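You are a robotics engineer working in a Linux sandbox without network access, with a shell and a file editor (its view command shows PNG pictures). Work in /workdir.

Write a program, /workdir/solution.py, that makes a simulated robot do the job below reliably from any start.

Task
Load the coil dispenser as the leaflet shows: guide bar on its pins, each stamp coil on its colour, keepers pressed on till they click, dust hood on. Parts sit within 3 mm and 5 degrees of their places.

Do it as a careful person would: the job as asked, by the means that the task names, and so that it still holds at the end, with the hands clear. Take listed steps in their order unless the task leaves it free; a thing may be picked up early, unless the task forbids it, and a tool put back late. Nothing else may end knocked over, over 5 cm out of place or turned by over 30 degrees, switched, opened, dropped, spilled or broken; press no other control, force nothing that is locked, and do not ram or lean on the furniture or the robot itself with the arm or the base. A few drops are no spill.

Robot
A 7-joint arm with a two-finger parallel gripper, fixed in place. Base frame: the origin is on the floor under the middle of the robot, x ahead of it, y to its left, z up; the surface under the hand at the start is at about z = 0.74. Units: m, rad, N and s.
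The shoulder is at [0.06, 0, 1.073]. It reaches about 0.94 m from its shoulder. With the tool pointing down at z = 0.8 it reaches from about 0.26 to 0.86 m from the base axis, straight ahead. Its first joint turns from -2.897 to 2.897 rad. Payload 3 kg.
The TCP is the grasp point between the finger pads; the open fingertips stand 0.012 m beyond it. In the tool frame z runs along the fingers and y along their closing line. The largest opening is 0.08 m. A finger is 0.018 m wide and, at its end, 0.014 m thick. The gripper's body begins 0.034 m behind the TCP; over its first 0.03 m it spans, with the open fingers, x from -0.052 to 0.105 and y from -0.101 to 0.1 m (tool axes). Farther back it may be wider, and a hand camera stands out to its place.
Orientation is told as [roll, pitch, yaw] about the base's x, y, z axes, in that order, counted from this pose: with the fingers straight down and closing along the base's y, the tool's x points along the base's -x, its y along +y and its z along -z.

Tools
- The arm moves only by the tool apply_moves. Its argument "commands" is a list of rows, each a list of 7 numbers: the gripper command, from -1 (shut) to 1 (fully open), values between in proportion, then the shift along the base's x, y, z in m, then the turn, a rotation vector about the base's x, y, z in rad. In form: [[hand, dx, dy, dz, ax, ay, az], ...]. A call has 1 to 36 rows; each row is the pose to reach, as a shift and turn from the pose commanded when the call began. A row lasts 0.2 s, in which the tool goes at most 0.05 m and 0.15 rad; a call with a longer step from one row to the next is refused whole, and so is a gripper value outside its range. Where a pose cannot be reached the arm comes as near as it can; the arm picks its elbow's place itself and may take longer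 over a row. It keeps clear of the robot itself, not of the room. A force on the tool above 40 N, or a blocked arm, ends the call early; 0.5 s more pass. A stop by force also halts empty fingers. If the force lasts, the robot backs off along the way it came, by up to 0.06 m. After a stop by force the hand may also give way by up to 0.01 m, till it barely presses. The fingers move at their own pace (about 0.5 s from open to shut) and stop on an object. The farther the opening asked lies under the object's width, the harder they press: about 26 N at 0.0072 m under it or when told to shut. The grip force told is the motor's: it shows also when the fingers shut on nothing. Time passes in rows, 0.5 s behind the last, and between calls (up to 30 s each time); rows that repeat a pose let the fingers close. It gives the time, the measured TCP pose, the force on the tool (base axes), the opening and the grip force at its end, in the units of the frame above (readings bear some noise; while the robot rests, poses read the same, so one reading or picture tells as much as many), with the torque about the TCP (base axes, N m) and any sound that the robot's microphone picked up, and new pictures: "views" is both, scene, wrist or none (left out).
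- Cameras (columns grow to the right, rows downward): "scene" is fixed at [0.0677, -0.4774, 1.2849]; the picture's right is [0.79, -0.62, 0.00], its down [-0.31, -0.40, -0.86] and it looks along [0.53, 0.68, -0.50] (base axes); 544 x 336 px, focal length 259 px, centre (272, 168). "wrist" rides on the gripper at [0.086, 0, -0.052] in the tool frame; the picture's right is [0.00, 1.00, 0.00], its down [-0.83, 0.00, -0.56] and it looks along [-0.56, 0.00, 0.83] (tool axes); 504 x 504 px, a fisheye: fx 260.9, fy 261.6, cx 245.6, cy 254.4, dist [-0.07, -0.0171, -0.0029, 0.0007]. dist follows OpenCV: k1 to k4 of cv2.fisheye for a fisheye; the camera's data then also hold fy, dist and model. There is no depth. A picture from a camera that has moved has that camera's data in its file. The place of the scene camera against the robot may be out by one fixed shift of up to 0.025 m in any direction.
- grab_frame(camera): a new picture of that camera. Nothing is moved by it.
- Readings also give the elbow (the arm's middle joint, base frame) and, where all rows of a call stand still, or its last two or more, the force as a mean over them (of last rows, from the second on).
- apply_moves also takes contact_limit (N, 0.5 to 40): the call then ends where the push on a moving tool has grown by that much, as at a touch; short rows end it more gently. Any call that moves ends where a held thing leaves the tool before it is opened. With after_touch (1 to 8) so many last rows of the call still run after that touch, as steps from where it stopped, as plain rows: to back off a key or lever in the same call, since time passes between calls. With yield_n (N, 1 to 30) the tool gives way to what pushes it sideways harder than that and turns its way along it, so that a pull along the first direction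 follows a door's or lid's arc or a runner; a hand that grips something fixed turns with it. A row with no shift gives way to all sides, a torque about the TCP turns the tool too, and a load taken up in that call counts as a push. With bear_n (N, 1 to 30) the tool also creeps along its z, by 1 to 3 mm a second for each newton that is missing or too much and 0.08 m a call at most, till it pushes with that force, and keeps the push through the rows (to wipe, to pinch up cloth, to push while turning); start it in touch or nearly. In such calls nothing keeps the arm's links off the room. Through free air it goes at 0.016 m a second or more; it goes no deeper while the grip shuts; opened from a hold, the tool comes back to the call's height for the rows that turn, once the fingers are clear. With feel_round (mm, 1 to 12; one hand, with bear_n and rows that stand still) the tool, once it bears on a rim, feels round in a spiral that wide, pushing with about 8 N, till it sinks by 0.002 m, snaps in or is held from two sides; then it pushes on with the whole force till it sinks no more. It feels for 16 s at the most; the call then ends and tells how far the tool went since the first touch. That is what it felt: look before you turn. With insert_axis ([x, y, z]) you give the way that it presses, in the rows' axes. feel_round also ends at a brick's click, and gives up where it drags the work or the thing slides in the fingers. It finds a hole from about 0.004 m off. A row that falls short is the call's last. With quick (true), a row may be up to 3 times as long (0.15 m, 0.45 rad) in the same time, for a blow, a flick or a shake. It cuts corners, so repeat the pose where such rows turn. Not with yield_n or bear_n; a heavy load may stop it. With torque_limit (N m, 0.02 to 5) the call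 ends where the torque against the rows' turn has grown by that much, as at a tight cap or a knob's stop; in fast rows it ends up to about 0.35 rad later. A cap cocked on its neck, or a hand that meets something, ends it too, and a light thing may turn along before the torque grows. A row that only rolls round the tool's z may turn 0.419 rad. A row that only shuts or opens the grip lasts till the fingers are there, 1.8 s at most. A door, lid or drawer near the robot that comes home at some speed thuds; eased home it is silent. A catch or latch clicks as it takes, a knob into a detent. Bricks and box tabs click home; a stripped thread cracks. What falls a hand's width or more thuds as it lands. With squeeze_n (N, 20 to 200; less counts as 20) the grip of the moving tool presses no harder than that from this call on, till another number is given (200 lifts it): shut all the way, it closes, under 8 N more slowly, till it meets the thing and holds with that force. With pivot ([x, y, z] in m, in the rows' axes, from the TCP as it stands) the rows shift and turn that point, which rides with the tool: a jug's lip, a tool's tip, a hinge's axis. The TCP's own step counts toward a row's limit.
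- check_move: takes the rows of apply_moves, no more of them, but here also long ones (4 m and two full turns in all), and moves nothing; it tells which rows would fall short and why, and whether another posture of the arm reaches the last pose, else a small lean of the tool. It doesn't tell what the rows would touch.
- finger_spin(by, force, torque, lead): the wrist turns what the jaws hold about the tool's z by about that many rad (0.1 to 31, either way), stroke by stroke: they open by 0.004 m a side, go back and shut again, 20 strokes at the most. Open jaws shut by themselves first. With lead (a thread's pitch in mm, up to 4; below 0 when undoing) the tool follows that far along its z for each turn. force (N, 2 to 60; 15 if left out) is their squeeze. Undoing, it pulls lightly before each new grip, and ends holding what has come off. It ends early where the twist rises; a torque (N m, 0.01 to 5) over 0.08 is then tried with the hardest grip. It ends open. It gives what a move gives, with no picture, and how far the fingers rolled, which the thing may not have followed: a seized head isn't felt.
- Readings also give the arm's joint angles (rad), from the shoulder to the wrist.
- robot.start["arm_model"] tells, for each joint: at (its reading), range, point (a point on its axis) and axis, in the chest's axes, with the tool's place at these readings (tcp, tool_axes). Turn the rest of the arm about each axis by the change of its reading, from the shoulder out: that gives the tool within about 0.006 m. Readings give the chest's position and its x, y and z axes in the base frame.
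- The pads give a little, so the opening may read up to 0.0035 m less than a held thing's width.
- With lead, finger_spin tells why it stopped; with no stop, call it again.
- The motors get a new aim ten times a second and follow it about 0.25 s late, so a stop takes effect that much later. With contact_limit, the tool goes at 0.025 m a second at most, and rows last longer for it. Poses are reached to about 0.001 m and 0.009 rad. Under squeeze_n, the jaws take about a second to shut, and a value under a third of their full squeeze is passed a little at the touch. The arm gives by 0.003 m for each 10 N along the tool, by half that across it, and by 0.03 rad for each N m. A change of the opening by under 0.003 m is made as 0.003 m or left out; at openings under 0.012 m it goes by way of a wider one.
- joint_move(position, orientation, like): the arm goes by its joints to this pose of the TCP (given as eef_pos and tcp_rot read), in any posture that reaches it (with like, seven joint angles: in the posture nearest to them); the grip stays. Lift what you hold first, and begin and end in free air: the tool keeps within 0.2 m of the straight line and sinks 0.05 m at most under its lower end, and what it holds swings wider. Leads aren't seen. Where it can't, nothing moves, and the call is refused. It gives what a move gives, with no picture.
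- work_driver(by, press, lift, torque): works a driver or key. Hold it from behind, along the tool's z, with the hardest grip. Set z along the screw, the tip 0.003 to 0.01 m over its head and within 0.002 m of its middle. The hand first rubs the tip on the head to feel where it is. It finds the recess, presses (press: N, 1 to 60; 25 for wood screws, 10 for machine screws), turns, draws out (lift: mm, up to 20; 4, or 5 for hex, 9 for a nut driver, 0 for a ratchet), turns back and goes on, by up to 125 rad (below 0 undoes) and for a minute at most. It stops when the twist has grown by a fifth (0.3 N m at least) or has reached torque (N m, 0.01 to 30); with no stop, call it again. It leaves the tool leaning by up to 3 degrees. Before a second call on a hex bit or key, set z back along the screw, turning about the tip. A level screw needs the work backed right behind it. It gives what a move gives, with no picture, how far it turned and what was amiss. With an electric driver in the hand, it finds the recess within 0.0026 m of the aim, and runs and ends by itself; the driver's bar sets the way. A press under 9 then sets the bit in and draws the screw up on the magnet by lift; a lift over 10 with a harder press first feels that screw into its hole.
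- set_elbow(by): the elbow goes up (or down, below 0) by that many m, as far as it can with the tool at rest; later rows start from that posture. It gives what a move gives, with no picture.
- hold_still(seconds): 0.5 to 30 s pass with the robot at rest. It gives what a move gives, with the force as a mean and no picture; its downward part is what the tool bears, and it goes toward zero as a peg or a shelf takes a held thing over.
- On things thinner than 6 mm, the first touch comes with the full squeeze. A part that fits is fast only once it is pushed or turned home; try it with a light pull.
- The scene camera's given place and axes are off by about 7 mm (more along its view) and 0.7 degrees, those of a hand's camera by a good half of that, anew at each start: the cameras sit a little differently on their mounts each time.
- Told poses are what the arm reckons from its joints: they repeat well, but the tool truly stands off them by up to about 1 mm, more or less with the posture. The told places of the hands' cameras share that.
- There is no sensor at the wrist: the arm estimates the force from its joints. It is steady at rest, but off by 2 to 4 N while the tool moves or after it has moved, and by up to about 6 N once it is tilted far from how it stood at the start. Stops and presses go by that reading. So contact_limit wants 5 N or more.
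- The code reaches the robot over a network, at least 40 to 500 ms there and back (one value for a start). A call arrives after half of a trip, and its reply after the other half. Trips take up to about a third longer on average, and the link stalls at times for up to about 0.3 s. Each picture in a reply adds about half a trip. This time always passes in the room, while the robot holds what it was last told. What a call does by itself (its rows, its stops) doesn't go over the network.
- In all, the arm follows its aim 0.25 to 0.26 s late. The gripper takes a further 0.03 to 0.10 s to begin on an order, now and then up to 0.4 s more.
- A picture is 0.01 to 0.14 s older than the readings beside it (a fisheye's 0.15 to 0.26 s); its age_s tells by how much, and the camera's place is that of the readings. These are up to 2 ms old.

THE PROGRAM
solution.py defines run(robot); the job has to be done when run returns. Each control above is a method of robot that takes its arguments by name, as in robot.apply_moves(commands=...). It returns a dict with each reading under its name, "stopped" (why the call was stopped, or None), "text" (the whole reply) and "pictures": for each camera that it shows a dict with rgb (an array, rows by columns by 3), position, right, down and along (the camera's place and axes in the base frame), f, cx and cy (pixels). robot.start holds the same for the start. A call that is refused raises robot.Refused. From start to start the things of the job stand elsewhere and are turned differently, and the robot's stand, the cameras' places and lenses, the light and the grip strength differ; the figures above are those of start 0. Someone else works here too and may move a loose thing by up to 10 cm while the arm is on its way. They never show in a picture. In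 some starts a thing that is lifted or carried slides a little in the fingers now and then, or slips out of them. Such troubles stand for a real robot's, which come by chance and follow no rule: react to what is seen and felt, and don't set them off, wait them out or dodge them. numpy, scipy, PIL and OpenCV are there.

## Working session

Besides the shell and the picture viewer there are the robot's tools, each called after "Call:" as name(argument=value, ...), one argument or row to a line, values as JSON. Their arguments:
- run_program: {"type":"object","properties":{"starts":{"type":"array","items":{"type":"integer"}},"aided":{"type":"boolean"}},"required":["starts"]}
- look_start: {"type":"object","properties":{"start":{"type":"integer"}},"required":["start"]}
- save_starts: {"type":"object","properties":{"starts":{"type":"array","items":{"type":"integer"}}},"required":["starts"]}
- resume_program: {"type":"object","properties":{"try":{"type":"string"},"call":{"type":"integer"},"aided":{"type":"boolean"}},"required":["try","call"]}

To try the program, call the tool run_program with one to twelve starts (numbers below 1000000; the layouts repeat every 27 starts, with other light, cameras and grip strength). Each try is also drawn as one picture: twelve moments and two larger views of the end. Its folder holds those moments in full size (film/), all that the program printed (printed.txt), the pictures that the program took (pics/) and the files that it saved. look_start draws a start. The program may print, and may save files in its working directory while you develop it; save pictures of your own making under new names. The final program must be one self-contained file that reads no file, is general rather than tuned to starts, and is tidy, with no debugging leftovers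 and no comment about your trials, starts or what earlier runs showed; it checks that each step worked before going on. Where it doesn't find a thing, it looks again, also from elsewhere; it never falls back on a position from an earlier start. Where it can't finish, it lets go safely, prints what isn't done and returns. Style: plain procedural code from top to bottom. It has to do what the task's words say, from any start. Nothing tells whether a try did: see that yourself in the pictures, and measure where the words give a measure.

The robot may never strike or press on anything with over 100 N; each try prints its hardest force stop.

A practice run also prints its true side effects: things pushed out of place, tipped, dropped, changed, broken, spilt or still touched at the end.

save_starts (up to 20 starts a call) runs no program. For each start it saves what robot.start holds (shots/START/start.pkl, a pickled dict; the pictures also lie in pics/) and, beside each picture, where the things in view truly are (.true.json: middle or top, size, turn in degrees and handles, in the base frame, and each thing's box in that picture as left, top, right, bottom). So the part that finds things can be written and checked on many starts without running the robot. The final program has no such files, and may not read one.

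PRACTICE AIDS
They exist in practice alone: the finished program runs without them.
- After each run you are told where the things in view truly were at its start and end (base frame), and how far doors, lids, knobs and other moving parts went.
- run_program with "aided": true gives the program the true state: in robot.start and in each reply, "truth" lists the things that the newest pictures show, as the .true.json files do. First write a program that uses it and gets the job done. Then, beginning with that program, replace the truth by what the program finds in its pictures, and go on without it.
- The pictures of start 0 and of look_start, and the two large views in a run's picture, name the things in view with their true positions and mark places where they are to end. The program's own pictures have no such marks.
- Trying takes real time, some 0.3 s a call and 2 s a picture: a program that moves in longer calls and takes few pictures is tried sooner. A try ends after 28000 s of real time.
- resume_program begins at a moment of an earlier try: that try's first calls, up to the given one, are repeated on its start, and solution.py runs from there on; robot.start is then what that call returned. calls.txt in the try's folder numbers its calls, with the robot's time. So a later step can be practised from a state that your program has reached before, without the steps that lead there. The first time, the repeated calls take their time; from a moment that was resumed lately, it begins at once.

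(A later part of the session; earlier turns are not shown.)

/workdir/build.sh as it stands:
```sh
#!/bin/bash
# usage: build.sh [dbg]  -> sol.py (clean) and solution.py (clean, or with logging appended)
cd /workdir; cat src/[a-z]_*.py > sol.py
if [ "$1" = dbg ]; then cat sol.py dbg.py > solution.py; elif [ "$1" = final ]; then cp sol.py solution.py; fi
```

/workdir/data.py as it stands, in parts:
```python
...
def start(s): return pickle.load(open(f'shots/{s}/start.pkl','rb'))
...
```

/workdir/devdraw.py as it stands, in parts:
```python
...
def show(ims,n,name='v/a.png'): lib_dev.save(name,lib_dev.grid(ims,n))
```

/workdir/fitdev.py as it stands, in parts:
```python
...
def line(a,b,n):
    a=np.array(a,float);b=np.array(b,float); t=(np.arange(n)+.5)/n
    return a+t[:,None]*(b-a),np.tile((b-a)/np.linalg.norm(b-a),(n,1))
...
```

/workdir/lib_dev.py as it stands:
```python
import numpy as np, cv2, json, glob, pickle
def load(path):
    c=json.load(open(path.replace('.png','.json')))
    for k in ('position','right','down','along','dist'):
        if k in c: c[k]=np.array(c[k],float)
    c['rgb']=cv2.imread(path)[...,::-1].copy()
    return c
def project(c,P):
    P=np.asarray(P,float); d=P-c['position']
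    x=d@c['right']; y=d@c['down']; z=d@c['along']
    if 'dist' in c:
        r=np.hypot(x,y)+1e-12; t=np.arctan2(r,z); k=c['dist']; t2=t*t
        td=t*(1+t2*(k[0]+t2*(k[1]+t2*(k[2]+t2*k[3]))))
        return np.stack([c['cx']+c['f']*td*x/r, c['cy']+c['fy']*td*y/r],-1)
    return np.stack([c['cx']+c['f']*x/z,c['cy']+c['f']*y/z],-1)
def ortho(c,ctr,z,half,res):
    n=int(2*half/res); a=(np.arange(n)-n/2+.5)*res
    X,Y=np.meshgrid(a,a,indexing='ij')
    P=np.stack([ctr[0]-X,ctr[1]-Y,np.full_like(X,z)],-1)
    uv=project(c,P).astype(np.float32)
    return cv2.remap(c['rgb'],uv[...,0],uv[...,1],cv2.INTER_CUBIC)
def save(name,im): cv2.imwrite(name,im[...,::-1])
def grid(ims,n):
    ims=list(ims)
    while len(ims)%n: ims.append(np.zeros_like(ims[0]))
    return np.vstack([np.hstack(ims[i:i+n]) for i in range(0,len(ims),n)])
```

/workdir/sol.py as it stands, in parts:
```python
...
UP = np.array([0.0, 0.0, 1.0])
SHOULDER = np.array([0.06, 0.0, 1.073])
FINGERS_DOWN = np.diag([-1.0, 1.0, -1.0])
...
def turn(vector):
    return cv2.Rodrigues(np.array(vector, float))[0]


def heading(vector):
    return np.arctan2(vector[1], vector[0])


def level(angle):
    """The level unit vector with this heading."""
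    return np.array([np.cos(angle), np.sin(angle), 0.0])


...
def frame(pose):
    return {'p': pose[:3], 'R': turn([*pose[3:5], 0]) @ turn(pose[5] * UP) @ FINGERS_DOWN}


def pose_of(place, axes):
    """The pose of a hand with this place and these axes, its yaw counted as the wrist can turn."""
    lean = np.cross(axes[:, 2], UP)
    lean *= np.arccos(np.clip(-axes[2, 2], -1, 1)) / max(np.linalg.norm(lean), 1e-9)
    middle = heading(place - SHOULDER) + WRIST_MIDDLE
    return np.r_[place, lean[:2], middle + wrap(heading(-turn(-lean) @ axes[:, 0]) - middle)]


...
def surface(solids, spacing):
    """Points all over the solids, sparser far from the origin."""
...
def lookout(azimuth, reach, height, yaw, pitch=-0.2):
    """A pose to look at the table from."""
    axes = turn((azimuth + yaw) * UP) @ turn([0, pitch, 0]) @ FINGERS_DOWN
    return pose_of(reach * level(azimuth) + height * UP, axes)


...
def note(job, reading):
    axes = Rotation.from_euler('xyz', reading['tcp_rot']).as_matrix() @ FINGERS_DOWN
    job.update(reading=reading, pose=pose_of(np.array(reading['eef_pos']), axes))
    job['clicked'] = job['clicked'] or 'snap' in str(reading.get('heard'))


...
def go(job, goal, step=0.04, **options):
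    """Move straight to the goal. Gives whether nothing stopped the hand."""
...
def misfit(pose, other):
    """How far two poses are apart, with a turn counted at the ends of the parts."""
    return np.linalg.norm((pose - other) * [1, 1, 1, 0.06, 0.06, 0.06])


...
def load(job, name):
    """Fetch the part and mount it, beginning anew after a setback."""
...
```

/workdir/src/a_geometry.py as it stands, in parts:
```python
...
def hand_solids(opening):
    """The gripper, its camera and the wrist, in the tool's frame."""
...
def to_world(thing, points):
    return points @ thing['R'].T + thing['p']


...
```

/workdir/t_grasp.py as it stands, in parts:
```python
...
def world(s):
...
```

```bash
cd /workdir && cat t_bench2.py rl.py devdraw.py t_grasp.py data.py; ls runs | tail -20
```

```text
from t_bench import *
runs=['014_start0','015_start29','015_start30','015_start32','015_start31','015_start28']
LL={run:runlog(run) for run in runs}; C=cases(runs); VV={run:[view_of(r) for r in LL[run][1:7]] for run in runs}
def recal():
    for run in runs:
        m=LL[run][7]['mount'].copy(); V=VV[run]
        for v in V: v['camera']=wrist_camera(v['hand'],m)
        b=dict(standing(LL[run][7]['things']['base']),solids=SHAPES['base'])
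        for _ in range(2): b=fit(b,V,mount=m)
        for c in C:
            if c['run']==run: c['ref']=standing(b); c['view']['camera']=wrist_camera(c['view']['hand'],m)
def bench(edges,label,spread=ON_TABLE,pair=False):
    rng=np.random.default_rng(0); E={}
    for n,c in enumerate(C):
        V=[c['view']]
        if pair:
            if n and C[n-1]['run']==c['run'] and C[n-1]['i']==c['i']-1: V.append(C[n-1]['view'])
            else: continue
        b=loaded(c['ref'],c['k'],edges); g=fit(moved(b,np.r_[rng.normal(size=2)*0.0015,0,0,0,rng.normal()*0.01]),V,[c['held']],spread)
        s=seat_of(PARTS[c['k']])['p']; e=1000*(to_local(b,to_world(g,s))-s)
        sign=np.sign(c['view']['hand']['R'][:,0]@b['R'][:,0])
        E.setdefault(c['held']['kind'],[]).append([e[0]*sign,e[1]*sign,e[2],g['match']])
    print('%-22s'%label,' | '.join('%s %.2f+-%.2f max %.1f z%.1f m%.2f'%(k[:3],np.mean(np.array(v)[:,0]),np.std(np.array(v)[:,0]),abs(np.array(v)[:,0]).max(),np.mean(np.array(v)[:,2]),np.array(v)[:,3].min()) for k,v in E.items()),flush=True)
if __name__=='__main__':
    B=SHAPES['base']; B[0]=box(0,0,101,43,2,10.2,'tf'); SHAPES['bar'][:]=[box(0,0,82,6,0,9.5,'tf')]+[cylinder(x,0,2.9,9.5,9.5,'t') for x in(-72,72)]
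    SHAPES['coil'][0]=cylinder(0,0,22.2,0,25,'ts'); SHAPES['coil'][2]=cylinder(0,0,5.25,25,25,'t')
    ALL={'coil':['t','',''],'bar':['t','t','t'],'keeper':['t']}; tight=ON_TABLE*[1,1,.25,1,1,1]
    for name,deck in (('deck t',box(0,0,90.3,31.75,10.2,17.7,'t')),('deck tf',box(0,0,90.3,31.75,10,17.7,'tf')),('deck none',box(0,0,90.3,31.75,10,17.7,''))):
        B[1]=deck; recal(); print(name)
        bench({},'plain'); bench(ALL,'all'); bench(ALL,'all tight',tight); bench({'bar':['t','t','t'],'keeper':['t']},'no coil tight',tight); bench(ALL,'all tight pair',tight,True)
from sol import *
from devdraw import *
import pickle,glob
def runlog(run):
    d=glob.glob(f'runs/{run}')[0]; L=pickle.load(open(d+'/log.pkl','rb'))['pics']; F=sorted(glob.glob(d+'/pics/*_wrist.png'))
    assert len(F)==len(L),(len(F),len(L))
    for r,f in zip(L,F): r['file']=f
    return L
def view_of(r,mount=None):
    r['pictures']['wrist']['rgb']=cv2.imread(r['file'])[...,::-1].copy()
    return make_view(r,r['mount'] if mount is None else mount)
def held_of(r):
    return attached({'p':np.array(r['eef_pos']),'R':Rotation.from_euler('xyz',r['tcp_rot']).as_matrix()@FINGERS_DOWN},r['held'])
from sol import *
import lib_dev
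def overlay(view,things,k=3,size=(750,500),gain=1.0,centre=None,others=(),dots=True):
    im=np.clip(cv2.resize(view['image'],None,fx=k,fy=k,interpolation=cv2.INTER_CUBIC)*gain,0,255).astype(np.uint8); U=[]
    for th in things:
        eye=to_local(th,view['camera']['p'])
        P=to_world(th,np.vstack([outline(s,eye)[0] for s in th['solids'] if s['edges']])); P=P[in_sight(view,P,[th,*others])]
        uv=project(view,P); U.append(uv)
        if dots:
            for u in uv: cv2.circle(im,tuple(np.round(((u+.5)*k-.5)*16).astype(int)),16,(255,255,0),-1,cv2.LINE_AA,4)
    U=np.vstack(U)
    if size is None: return im
    c=(U.min(0)+U.max(0))/2 if centre is None else np.array(centre)
    return cv2.getRectSubPix(im,size,tuple(np.round(c*k).astype(float)))
def show(ims,n,name='v/a.png'): lib_dev.save(name,lib_dev.grid(ims,n))
from sol import *
from data import *
import time,sys
W={**pickle.load(open('fixed0.pkl','rb')),**pickle.load(open('fixed1.pkl','rb'))}
def world(s):
    T={}; ks=['red keeper','blue keeper','green keeper']
    for t in layout(s):
        n={'coil dispenser base':'base','guide bar':'bar','dust hood':'hood','red stamp coil':'red coil','blue stamp coil':'blue coil','green stamp coil':'green coil'}.get(t['name'])
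        if t['name']=='coil keeper' and ks: n=ks.pop(0)
        if n: T[n]=new_thing(kind_of(n),t['centre'],np.radians(t['yaw']))
    T={'base':T.pop('base'),**T}
    for w in W[s]: T[w['kind']]=dict(w,solids=SHAPES[w['kind']])
    return T
ORDER=['bar','red coil','blue coil','green coil','red keeper','blue keeper','green keeper','hood']
if __name__=='__main__':
  for s in range(27):
    T=world(s); now=np.array([.5,0,.9,0,0,heading(T['base']['p'])]); o='%2d'%s; t0=time.time()
    for n in ORDER:
        if n not in T: o+=' |%s ?'%n[-4:]; continue
        part=T.pop(n); g=plan_grasp(part,list(T.values()),now)
        if g is None: o+=' |NONE'; continue
        P=hand_points(g['opening']); H=frame(g['pose']); 
        roll=np.degrees(np.arcsin(H['R'][2,1])); pitch=np.degrees(np.arcsin(H['R'][2,0]))
        o+=' |%.0f'%min(99,1000*room(g['pose'],P,list(T.values())))
        if not g['final']: o+=' r%.0f p%.0f'%(roll,pitch)
        if g['opening']>opening_for(part['kind']): o+=' w%.0f'%(1000*g['opening'])
        if n=='bar': o+=' s%.0f'%(1000*to_local(H,part['p'])[0])
        assert np.linalg.norm(attached(H,g['held'])['p']-part['p'])<(0.001 if g['opening']==opening_for(part['kind']) and n!='bar' else 0.05)
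        if g['final']:
            p=plan_seat(n,g['held'],T['base'],[v for k,v in T.items() if k!='base'],g['pose'])
            if p is None: o+=' NOSEAT'
            else: now=p
    print(o,'%.1fs'%(time.time()-t0))
import pickle, glob, json, numpy as np
def survey(s):
    return pickle.load(open([p for p in glob.glob(f'runs/0*_start{s}/log.pkl') if p[5:8] in ('009','010','011')][0],'rb'))
def start(s): return pickle.load(open(f'shots/{s}/start.pkl','rb'))
def layout(s):
    return pickle.load(open('layouts.pkl','rb'))[s]
if __name__=='__main__':
    out={}
    for s in range(27):
        T=[]
        for r in survey(s):
            for t in r['truth']:
                if not any(u['name']==t['name'] and ('keeper' not in t['name'] or np.linalg.norm(np.subtract(u['centre'],t['centre']))<.01) for u in T): T.append(t)
        out[s]=T
        n=[t['name'] for t in T]
        print(s,n.count('coil keeper'),[x for x in n if 'leaflet' in x or not any(k in x for k in ('coil','type','bar','hood'))])
    pickle.dump(out,open('layouts.pkl','wb'))
010_start17
010_start9
011_start18
011_start19
011_start20
011_start21
011_start22
011_start23
011_start24
011_start25
011_start26
012_start11
013_start11
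014_start0
015_start28
015_start29
015_start30
015_start31
015_start32
015_start33
```

View /workdir/start0/pics/000_scene.png

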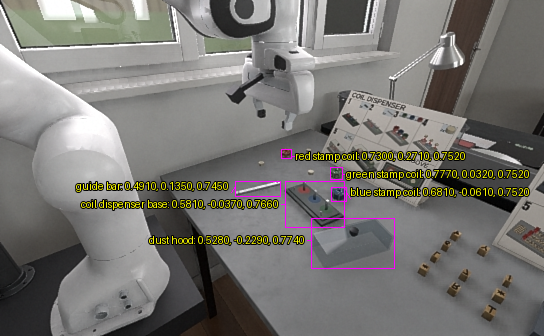

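```bash
cd /workdir && cat > fk.py <<'EOF'
from sol import *
import pickle,glob
AM=pickle.load(open('shots/0/start.pkl','rb'))['arm_model']
if __name__=='__main__':
    print(AM)
EOF
OMP_NUM_THREADS=1 python fk.py; grep -n -i "stopped\|force" runs/015_start28/log.txt | head -5;  grep -n -i "force\|blocked" runs/015_start31/log.txt | head -5
```

```text
{'at': [-0.08796, -0.59446, -0.02653, 2.65185, -0.01641, 1.08437, -0.1021], 'range': [[-2.86234, 2.86234], [-1.72788, 1.72788], [-2.86234, 2.86234], [0.10472, 3.03687], [-2.86234, 2.86234], [-0.57596, 3.12414], [-3.64774, 2.07694]], 'point': [[0.06, 0.0, 0.0], [0.06, 0.0, 0.0], [-0.1163, 0.0155, 0.2618], [-0.0484, 0.0073, 0.308], [0.3275, -0.0325, 0.2013], [0.3275, -0.0325, 0.2013], [0.415, -0.0415, 0.0943]], 'axis': [[0.0, 0.0, 1.0], [0.0878, 0.9961, 0.0], [-0.5579, 0.0492, 0.8285], [0.1097, 0.9939, 0.0149], [0.8793, -0.09, -0.4677], [0.1021, 0.9948, 0.0005], [-0.0002, 0.0005, -1.0]], 'slides': [False, False, False, False, False, False, False], 'tcp': [0.415, -0.0414, -0.0057], 'tool_axes': [[-1.0, 0.0002, 0.0002], [0.0002, 1.0, 0.0005], [-0.0002, 0.0005, -1.0]]}
70:    #36 t102 5 rows {'contact_limit': 8} -> [427.8 343.5 772.2 | 1.4 -1.2 47.0] err 3.5 F[ 0.4 -0.1  0.2] w11.2 stopped in row 5: the force on the tool changed by as much as was asked; the commanded pose now lies on the row's line, as far along as the tool got  
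79:    #40 t110 10 rows  -> [413.2 659.5 846.9 | 7.5 1.2 91.1] err 65.1 F[ 0.3 -1.3 -0.5] w53.2 stopped in row 10: the force on the tool passed its limit at 40 N (the readings are from after the stop); the commanded pose is now the measured one  
80:    !! RuntimeError('the hand was stopped on its way')
83:    #41 t111 2 rows  -> [414.2 660.4 846.9 | 7.6 1.2 91.3] err 64.3 F[ 0.2 -1.7 -1.3] w53.2 stopped in row 2: the arm was blocked (forearm on something outside); the commanded pose is now the measured one  
84:    !! RuntimeError('the hand was stopped on its way')
127:    #60 t150 9 rows {'contact_limit': 8} -> [561.0 322.1 782.2 | -0.3 0.5 13.1] err 2.3 F[-0.3 -2.1  1.2] w42.6 stopped in row 9: the force on the tool changed by as much as was asked; the commanded pose now lies on the row's line, as far along as the tool got  
137:    #65 t163 16 rows  -> [465.7 740.6 846.1 | 27.6 -16.2 223.5] err 38.7 F[-1.3 -2.3 -1. ] w52.5 stopped in row 15: the arm was blocked; the commanded pose is now the measured one  
141:    #66 t165 3 rows  -> [466.1 742.9 846.5 | 27.8 -16.6 225.5] err 35.9 F[-1.  -1.8 -1.5] w52.5 stopped in row 2: the arm was blocked; the commanded pose is now the measured one  
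145:    #67 t167 3 rows  -> [468.0 747.6 848.4 | 28.4 -16.9 228.4] err 31.2 F[ 0.2 -2.1 -1.2] w52.5 stopped in row 2: the arm was blocked; the commanded pose is now the measured one  
149:    #68 t169 2 rows  -> [468.9 751.0 848.9 | 28.9 -17.1 230.4] err 28.0 F[ 0.3 -3.8 -1.1] w52.5 stopped in row 2: the arm was blocked; the commanded pose is now the measured one  
```

```bash
cd /workdir && cat > fk.py <<'EOF'
from sol import *
import pickle,glob
AM=pickle.load(open('shots/0/start.pkl','rb'))['arm_model']
def fk(q):
    P=np.array(AM['point']); A=np.array(AM['axis']); A/=np.linalg.norm(A,axis=1,keepdims=True); tcp=np.array(AM['tcp']); T=np.array(AM['tool_axes'])
    for j in range(7):
        R=turn(A[j]*(q[j]-AM['at'][j])); P[j+1:]=(P[j+1:]-P[j])@R.T+P[j]; A[j+1:]=A[j+1:]@R.T; tcp=R@(tcp-P[j])+P[j]; T=R@T
    return P+[0,0,1.0728],A,tcp+[0,0,1.0728]
EOF
cat > t_fore.py <<'EOF'
from fk import *
def forearm(pose):
    tool=frame(pose)['R'][:,2]; flange=pose[:3]-0.207*tool
    across=level(heading(flange-SHOULDER)+np.pi/2)
    for _ in range(3):
        wrist=flange-0.088*np.cross(tool,across)/np.linalg.norm(np.cross(tool,across))
        span=np.linalg.norm(wrist-SHOULDER)
        slope=np.arcsin((wrist-SHOULDER)[2]/span)-np.arccos(min(1,(span**2+0.0476)/(0.7856*span)))-0.21
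        along=np.cos(slope)*level(heading(wrist-SHOULDER))+np.sin(slope)*UP
        new=np.cross(along,tool); across=new*np.sign(new@across)/np.linalg.norm(new)
    return wrist,along,across
rows=[]
for d in sorted(glob.glob('runs/01[45]_*')):
    for r in pickle.load(open(d+'/log.pkl','rb'))['pics']:
        P,A,t=fk(r['joint angles']); axes=Rotation.from_euler('xyz',r['tcp_rot']).as_matrix()@FINGERS_DOWN; pose=pose_of(np.array(r['eef_pos']),axes)
        w,f,a=forearm(pose)
        e=np.linalg.norm(w+.085*a-P[5]-.085*A[5]); e2=(w-.15*f+.085*a-(P[5]-.15*A[4]+.085*A[5]))@a
        rows.append((1000*np.linalg.norm(w-P[5]),1000*e,1000*e2,np.degrees(np.arccos(np.clip(a@A[5],-1,1))),*np.degrees(pose[3:5]),np.hypot(*pose[:2]),r['joint angles'][2],r['joint angles'][4],r['joint angles'][5],d[5:]))
X=np.array([r[:-1] for r in rows]); np.set_printoptions(precision=2,suppress=True,linewidth=200)
print(len(X),np.percentile(abs(X[:,:4]),[50,90,99,100],axis=0))
for i in np.argsort(-X[:,1])[:16]: print(X[i],rows[i][-1])
EOF
OMP_NUM_THREADS=1 python t_fore.py
```

```text
343 [[ 9.46 13.3  19.21  6.29]
 [36.89 51.55 76.11 24.39]
 [45.06 63.03 94.17 30.22]
 [57.11 82.48 98.23 40.07]]
[ 57.11  82.48 -93.41  40.07  -1.   -17.16   0.48   1.11   0.57   0.67] 015_start28
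[ 50.7   73.41 -83.97  35.76  -2.03 -16.95   0.48   1.03   0.48   0.63] 015_start31
[ 45.15  66.29 -75.76  32.58 -11.83 -12.08   0.48   0.91   0.42   0.61] 014_start0
[45.38 63.17 84.79 30.03  0.97 -1.97  0.53  0.71 -0.67  0.41] 015_start32
[44.93 62.82 94.37 29.83  0.36 -0.21  0.54  0.97 -0.73  0.56] 014_start0
[ 44.76  62.59 -64.01  29.83   0.97  -0.89   0.55   2.53   0.74   0.44] 015_start28
[44.83 62.07 84.99 29.61  0.99 -1.27  0.53  0.73 -0.67  0.43] 015_start32
[ 42.31  61.68 -72.08  30.37  -0.36 -17.3    0.48   0.95   0.33   0.61] 015_start29
[44.35 61.67 84.8  29.37  0.84 -1.03  0.54  0.72 -0.67  0.43] 015_start32
[43.63 60.78 81.95 29.02  0.89 -1.54  0.53  0.7  -0.65  0.41] 015_start32
[43.23 60.44 93.91 28.47  0.17  0.26  0.62  0.68 -0.74  0.62] 015_start32
[42.87 59.99 81.92 28.77  0.86 -1.08  0.53  0.71 -0.65  0.43] 015_start32
[42.52 59.42 96.69 28.47  0.22 -0.05  0.6   0.86 -0.73  0.69] 015_start29
[42.24 58.69 79.9  28.    0.91 -0.84  0.53  0.69 -0.63  0.42] 015_start32
[ 41.6   58.03 -72.11  27.65  -0.14   0.09   0.63   2.48   0.73   0.64] 015_start31
[41.17 57.69 97.04 27.64 11.19  2.19  0.68  0.95 -0.54  0.75] 015_start29
```

```bash
cd /workdir && cat > t_fore2.py <<'EOF'
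from fk import *
import matplotlib; matplotlib.use('Agg'); import matplotlib.pyplot as plt
rows=[]
for d in sorted(glob.glob('runs/01[45]_*')):
    for r in pickle.load(open(d+'/log.pkl','rb'))['pics']:
        P,A,t=fk(r['joint angles']); axes=Rotation.from_euler('xyz',r['tcp_rot']).as_matrix()@FINGERS_DOWN; pose=pose_of(np.array(r['eef_pos']),axes)
        w=P[5]-SHOULDER; n=level(heading(w)+np.pi/2); e=P[3]-SHOULDER; e=e-w*(e@w)/(w@w)
        sw=np.degrees(np.arcsin(e@n/np.linalg.norm(e)))
        rows.append((sw,np.degrees(pose[5]-heading(pose[:3]-SHOULDER)),np.hypot(*pose[:2]),np.degrees(heading(pose[:3]-SHOULDER)),*r['joint angles'],np.degrees(np.hypot(*pose[3:5]))))
X=np.array(rows)
f,a=plt.subplots(1,3,figsize=(15,5))
a[0].scatter(X[:,1],X[:,0],c=X[:,2]); a[0].set_xlabel('yaw-az'); a[1].scatter(X[:,3],X[:,0],c=X[:,1]); a[1].set_xlabel('az'); a[2].plot(X[:,0]); a[2].plot(X[:,1]/4)
plt.savefig('v/a.png',dpi=70)
EOF
OMP_NUM_THREADS=1 python t_fore2.py
```

```text
Traceback (most recent call last):
  File "/workdir/t_fore2.py", line 2, in <module>
    import matplotlib; matplotlib.use('Agg'); import matplotlib.pyplot as plt
    ^^^^^^^^^^^^^^^^^
ModuleNotFoundError: No module named 'matplotlib'
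```

View /workdir/v/a.png

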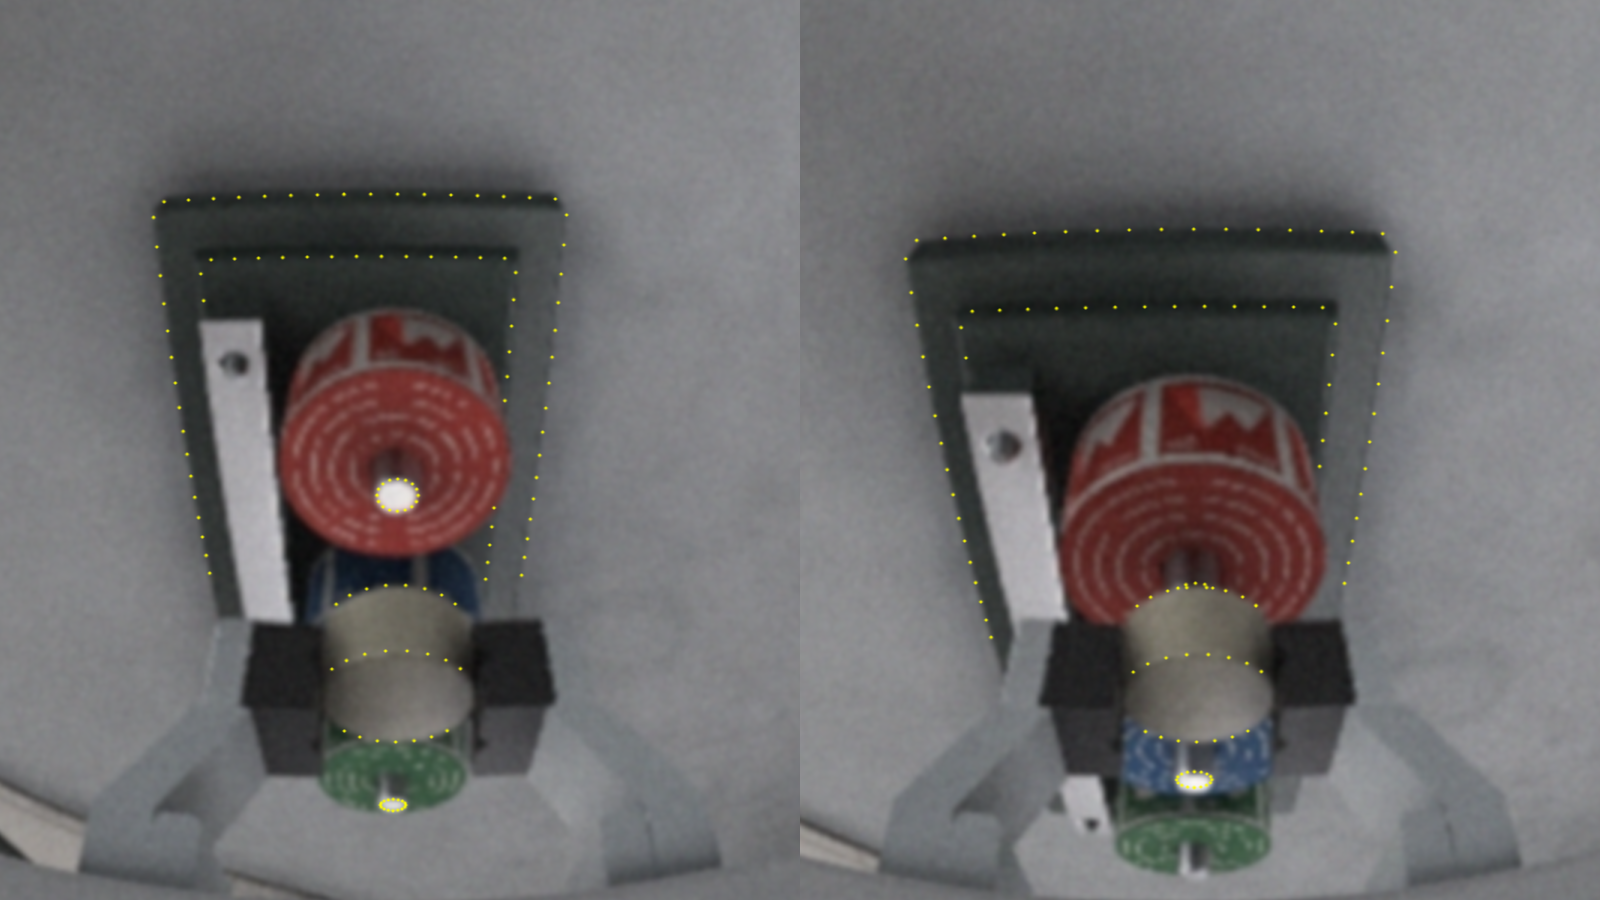

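```bash
cd /workdir && cat >> devdraw.py <<'EOF'
def scatter(x,y,c=None,size=(420,320),label=''):
    im=np.full((size[1],size[0],3),255,np.uint8); x=np.array(x,float); y=np.array(y,float)
    c=np.zeros(len(x)) if c is None else np.array(c,float); col=cv2.applyColorMap(np.uint8(255*(c-c.min())/(np.ptp(c)+1e-9)),cv2.COLORMAP_JET).reshape(-1,3)[:,::-1]
    fx=lambda v:int(30+(v-x.min())/np.ptp(x)*(size[0]-40)); fy=lambda v:int(size[1]-20-(v-y.min())/np.ptp(y)*(size[1]-40))
    cv2.line(im,(0,fy(0)),(size[0],fy(0)),(200,200,200)); cv2.line(im,(fx(0),0),(fx(0),size[1]),(200,200,200))
    for a,b,k in zip(x,y,col): cv2.circle(im,(fx(a),fy(b)),2,k.tolist(),-1)
    cv2.putText(im,'%s x %.3g..%.3g y %.3g..%.3g'%(label,x.min(),x.max(),y.min(),y.max()),(5,12),0,.42,(0,0,0))
    return im
EOF
sed -i '/matplotlib/d; /plt\./d; /a\[0\]/d' t_fore2.py; cat >> t_fore2.py <<'EOF'
from devdraw import *
show([scatter(X[:,1],X[:,0],X[:,2],label='swivel vs yaw-az'),scatter(X[:,3],X[:,0],X[:,1],label='vs az'),scatter(np.arange(len(X)),X[:,0],X[:,1],label='time')],3)
EOF
OMP_NUM_THREADS=1 python t_fore2.py
```

```text
(no output)
```

View /workdir/v/a.png

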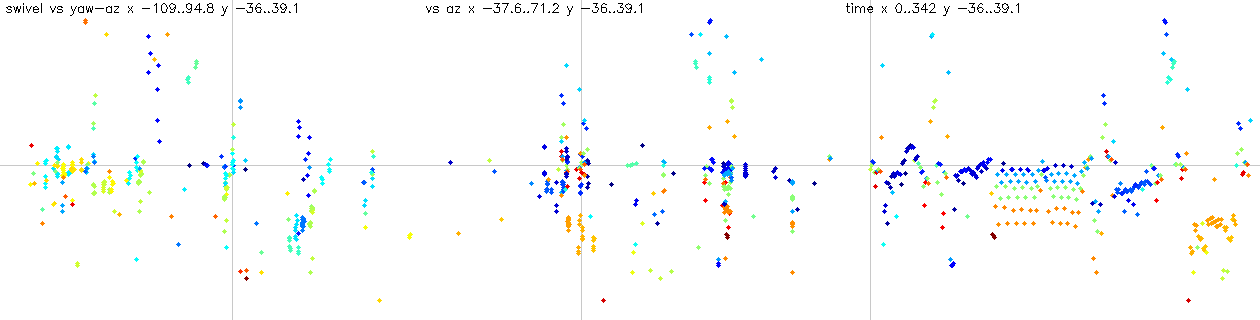

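```bash
cd /workdir && ls runs/015_start28; sed -n 39,42p runs/015_start28/calls.txt | cut -c1-400; sed -n 72,90p runs/015_start28/log.txt | cut -c1-200; grep -n "wall\|leaflet" runs/015_start28/log.txt runs/015_start31/log.txt | cut -c1-200; sed -n 130,137p runs/015_start31/log.txt | cut -c1-200
```

```text
calls.txt
film
film.png
log.pkl
log.txt
pics
printed.txt
solution.py
39 105.5 s apply_moves
40 109.5 s apply_moves
41 111.3 s apply_moves
42 113.3 s apply_moves
    #38 t104 3 rows  -> [427.4 343.4 836.8 | 1.3 -0.6 47.0] err 0.8 F[ 0.5 -1.  -0.8] w21.1   
    is_seated bar
      #39 t106 1 rows {'views': 'wrist'} -> [427.7 343.2 836.6 | 1.3 -0.6 47.0] err 0.8 F[ 0.6 -1.4 -0.5] w21.1    pic15
      fit bar (447.5 364.8 758.1) yaw -132.7 m0.87 n121 s0.00 d[-0.3  0.2  0.1] r[-0.   0.   0.2] 
load red coil
  pick_up red coil
    plan_grasp : [401.9 722.8 763.9 | 9.8 1.7 100.0] w53 final False gap 27.9 (0.9s)
    #40 t110 10 rows  -> [413.2 659.5 846.9 | 7.5 1.2 91.1] err 65.1 F[ 0.3 -1.3 -0.5] w53.2 stopped in row 10: the force on the tool passed its limit at 40 N (the readings are from after the stop); t
    !! RuntimeError('the hand was stopped on its way')
  pick_up red coil
    plan_grasp : [401.9 722.8 763.9 | 9.8 1.7 100.0] w53 final False gap 27.9 (0.9s)
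    #41 t111 2 rows  -> [414.2 660.4 846.9 | 7.6 1.2 91.3] err 64.3 F[ 0.2 -1.7 -1.3] w53.2 stopped in row 2: the arm was blocked (forearm on something outside); the commanded pose is now the measured
    !! RuntimeError('the hand was stopped on its way')
  pick_up red coil
    plan_grasp : [401.9 722.8 763.9 | 9.8 1.7 100.0] w53 final False gap 27.9 (0.8s)
    #42 t113 2 rows  -> [416.0 662.0 847.0 | 7.7 1.1 91.3] err 63.2 F[ 0.3 -2.4 -0.9] w53.2 stopped in row 2: the arm was blocked (forearm on something outside); the commanded pose is now the measured
    !! RuntimeError('the hand was stopped on its way')
  pick_up red coil
    plan_grasp : [401.9 722.8 763.9 | 9.8 1.7 100.0] w53 final False gap 27.9 (1.0s)
runs/015_start28/log.txt:31:  find_leaflet : leaflet (716.2 512.8 744.1) yaw 45.8 m0.95 n662 s0.00 (2.3s)
runs/015_start28/log.txt:32:  find_wall : wall (190.4 666.0 740.0) yaw 44.8 m0.00 n0 s0.00 (0.7s)
runs/015_start31/log.txt:31:  find_leaflet : leaflet (717.3 536.5 744.9) yaw 44.1 m0.98 n530 s0.00 (1.9s)
runs/015_start31/log.txt:32:  find_wall : wall (190.9 665.5 740.0) yaw 45.1 m0.00 n0 s0.00 (0.7s)
    is_seated red coil
      #63 t153 1 rows {'views': 'wrist'} -> [560.7 322.8 836.6 | -0.3 0.5 13.1] err 0.8 F[-0.3 -1.5  1.1] w52.5    pic21
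      fit coil (559.2 321.9 758.0) yaw -166.8 m0.70 n82 s0.00 d[0.7 0.2 0. ] r[-0.  0.  0.] 
load blue coil
  pick_up blue coil
    plan_grasp : [456.2 773.8 762.7 | 30.3 -17.5 240.0] w53 final False gap 15.5 (0.9s)
    #64 t160 20 rows  -> [502.6 573.3 842.9 | 16.3 -9.4 139.5] err 0.6 F[-1.2 -1.2 -0.4] w52.5   
    #65 t163 16 rows  -> [465.7 740.6 846.1 | 27.6 -16.2 223.5] err 38.7 F[-1.3 -2.3 -1. ] w52.5 stopped in row 15: the arm was blocked; the commanded pose is now the measured one  
```

```bash
cd /workdir && ./build.sh && cp solution.py /tmp/keep.py && cat sol.py > solution.py && cat >> solution.py <<'EOF'

def run(robot):
    job = {'robot': robot, 'opening': 0.08, 'held': None, 'clicked': False, 'mount': np.zeros(6), 'things': {}, 'mounted': []}
    note(job, robot.start); job['aim'] = job['pose']
    np.set_printoptions(precision=2, suppress=True)
    def rep(l):
        r = job['reading']; w = job['pose'][:3] + [0, 0, .207] - SHOULDER; e = np.array(r['elbow']) - SHOULDER
        n = level(heading(w) + np.pi / 2)
        print(l, 't%.1f' % r['clock'], 'elbow aside %.0f z %.3f' % (1000 * e @ n, r['elbow'][2]), np.array(r['joint angles']), 'err %.1f' % (1000 * misfit(job['pose'], job['aim'])))
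    rep('start')
    go(job, lookout(0, 0.6, 0.95, 0, 0)); rep('hub')
    for yaw in (-1.3, 1.3, 2.8, 0):
        go(job, lookout(0, 0.6, 0.95, yaw, 0)); rep('yaw %.1f' % yaw)
        r = robot.set_elbow(by=0.2); note(job, r); rep('  up')
    print(r['text'][:300])
    q = np.array(job['reading']['joint angles'])
    for d in (0.5, -0.5):
        r = robot.joint_move(position=list(job['aim'][:3]), orientation=job['reading']['tcp_rot'], like=list(q + [-d, 0, d, 0, 0, 0, 0])); note(job, r); rep('jm %.1f' % d)
        job['aim'] = job['pose']
        go(job, lookout(0.25, 0.72, 0.92, -0.25, 0)); rep('  out')
        go(job, lookout(0, 0.6, 0.95, 0, 0)); rep('  back')
    print(r['text'][:300])
EOF
```

```text
(no output)
```

Call:
run_program(
  starts=[0],
)

```text
start 0: the program ran to its end; ended at 32 s after 17 calls; force stops 0; side effects: none; picture: runs/016_start0/film.png
truly, at the start (base frame, m): coil dispenser base middle [0.581, -0.037, 0.766], turned -98.0 degrees; guide bar middle [0.491, 0.135, 0.745], turned -14.0 degrees; dust hood middle [0.528, -0.229, 0.774], turned 161.0 degrees; red stamp coil middle [0.73, 0.271, 0.752], turned 146.0 degrees; blue stamp coil middle [0.681, -0.061, 0.752], turned 15.0 degrees; green stamp coil middle [0.777, 0.032, 0.752], turned -135.0 degrees; coil keeper middle [0.6, 0.27, 0.746], turned -58.0 degrees; coil keeper middle [0.712, 0.1, 0.746], turned 112.0 degrees
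truly, at the end (base frame, m): coil dispenser base middle [0.581, -0.037, 0.766], turned -98.0 degrees; guide bar middle [0.491, 0.135, 0.745], turned -14.0 degrees; dust hood middle [0.528, -0.229, 0.774], turned 161.0 degrees; red stamp coil middle [0.73, 0.271, 0.752], turned 146.0 degrees; blue stamp coil middle [0.681, -0.061, 0.752], turned 15.0 degrees; green stamp coil middle [0.777, 0.032, 0.752], turned -135.0 degrees; coil keeper middle [0.6, 0.27, 0.746], turned -58.0 degrees; coil keeper middle [0.712, 0.1, 0.746], turned 112.0 degrees; coil keeper middle [0.838, 0.238, 0.746], turned 116.0 degrees; dispenser leaflet middle [0.93, -0.04, 0.873], turned -91.0 degrees; star type middle [0.605, -0.38, 0.752], turned -86.0 degrees; letter l type middle [0.665, -0.38, 0.752], turned 88.0 degrees; figure nine type middle [0.725, -0.38, 0.752], turned -85.0 degrees
start t0.0 elbow aside -5 z 1.381 [-0.09 -0.59 -0.03  2.65 -0.02  1.08 -0.1 ] err 0.0
hub t1.8 elbow aside -1 z 1.375 [-0.04  0.14  0.04  2.23 -0.01  0.78  0.01] err 0.4
yaw -1.3 t4.5 elbow aside 2 z 1.375 [ 0.06  0.14 -0.06  2.23  0.01  0.77  1.29] err 0.7
  up t5.3 elbow aside 2 z 1.375 [ 0.06  0.14 -0.06  2.23  0.01  0.77  1.29] err 0.8
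yaw 1.3 t10.7 elbow aside -5 z 1.375 [-0.12  0.14  0.12  2.23 -0.03  0.78 -1.28] err 0.4
  up t11.5 elbow aside -5 z 1.375 [-0.12  0.14  0.12  2.23 -0.03  0.78 -1.28] err 0.4
yaw 2.8 t14.4 elbow aside -9 z 1.374 [-0.22  0.14  0.22  2.23 -0.05  0.78 -2.77] err 0.3
  up t15.3 elbow aside -9 z 1.374 [-0.22  0.14  0.22  2.23 -0.05  0.78 -2.77] err 0.3
yaw 0.0 t20.8 elbow aside -1 z 1.375 [-0.02  0.14  0.02  2.23 -0.01  0.77  0.01] err 0.2
  up t21.6 elbow aside -1 z 1.375 [-0.02  0.14  0.02  2.23 -0.01  0.77  0.  ] err 0.3
clock: 21.6
eef_pos: [0.5999, -0.0001, 0.9499]
tcp_rot: [-0.002, -0.002, 0.002]
contact_force: [-0.4, -0.1, -0.5]
torque: [0.0, 0.13, -0.01]
width: 0.08
gripper_force: 0.0
joint angles: [-0.023, 0.136, 0.024, 2.234, -0.009, 0.768, 0.003]
elbow: [0.185, -0.001, 1.375]
out of reach, approached as far 
jm 0.5 t23.0 elbow aside -19 z 1.374 [-0.44  0.15  0.44  2.23 -0.1   0.77  0.07] err 0.9
  out t24.8 elbow aside -51 z 1.303 [-0.1   0.55  0.43  1.74 -0.29  0.91  0.45] err 1.1
  back t26.5 elbow aside -18 z 1.375 [-0.4   0.15  0.41  2.24 -0.08  0.77  0.05] err 0.8
jm -0.5 t28.6 elbow aside 18 z 1.374 [ 0.4   0.15 -0.41  2.23  0.08  0.78 -0.06] err 0.6
  out t30.4 elbow aside 31 z 1.307 [ 0.5   0.52 -0.26  1.75  0.16  0.88  0.17] err 0.6
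  back t32.1 elbow aside 15 z 1.375 [ 0.36  0.14 -0.37  2.24  0.08  0.76 -0.06] err 0.7
clock: 28.6
eef_pos: [0.5996, -0.0001, 0.9495]
tcp_rot: [-0.002, 0.004, 0.002]
contact_force: [0.4, -0.4, 0.5]
torque: [0.06, 0.14, -0.02]
width: 0.08
gripper_force: 0.1
joint angles: [0.403, 0.15, -0.407, 2.231, 0.082, 0.777, -0.059]
elbow: [0.1849, 0.018, 1.3739]
chest position: [-0.0, -0.0, 1.072
```

```bash
cd /workdir
cat > t_top.py <<'EOF'
from t_grasp import *
from devdraw import *
def top(T,poses=(),size=420,scale=620,centre=None,label=''):
    im=np.full((size,size,3),255,np.uint8); yaw=heading(T['leaflet']['R'][:,0]); R=turn(-yaw*UP); c=T['base']['p']+0.05*level(yaw) if centre is None else centre
    def px(P):
        q=(np.atleast_2d(P)-c)@R.T; return np.round(np.c_[size/2-scale*q[:,1],size/2-scale*q[:,0]]).astype(np.int32)
    for n,t in T.items():
        col={'red':(220,0,0),'blu':(0,0,220),'gre':(0,160,0)}.get(n[:3],(90,90,90)) if 'coil' in n else (90,90,90)
        if n=='leaflet': cv2.polylines(im,[px(to_world(t,np.array([[0,-.21,0],[0,.21,0],[0,.21,.304],[0,-.21,.304]])))],True,(200,120,0)); continue
        if n=='wall':
            for y in (0,-.055): cv2.polylines(im,[px(to_world(t,np.array([[-1,y,0],[1,y,0]])))],False,(0,120,200))
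            continue
        for s in t['solids']:
            cv2.polylines(im,[cv2.convexHull(px(to_world(t,surface([s],.004))))],True,col)
    for pose,op in poses:
        for s in hand_solids(op):
            if not s['round']: cv2.polylines(im,[cv2.convexHull(px(to_world(frame(pose),surface([s],.1))))],True,(255,0,255))
    cv2.circle(im,tuple(px(SHOULDER)[0].tolist()),int(.786*scale),(200,200,200)); cv2.putText(im,label,(5,15),0,.5,(0,0,0))
    return im
if __name__=='__main__':
    show([top(world(s),label=str(s)) for s in (3,6,7,11,16,19)],3)
EOF
OMP_NUM_THREADS=1 python t_top.py
```

```text
(no output)
```

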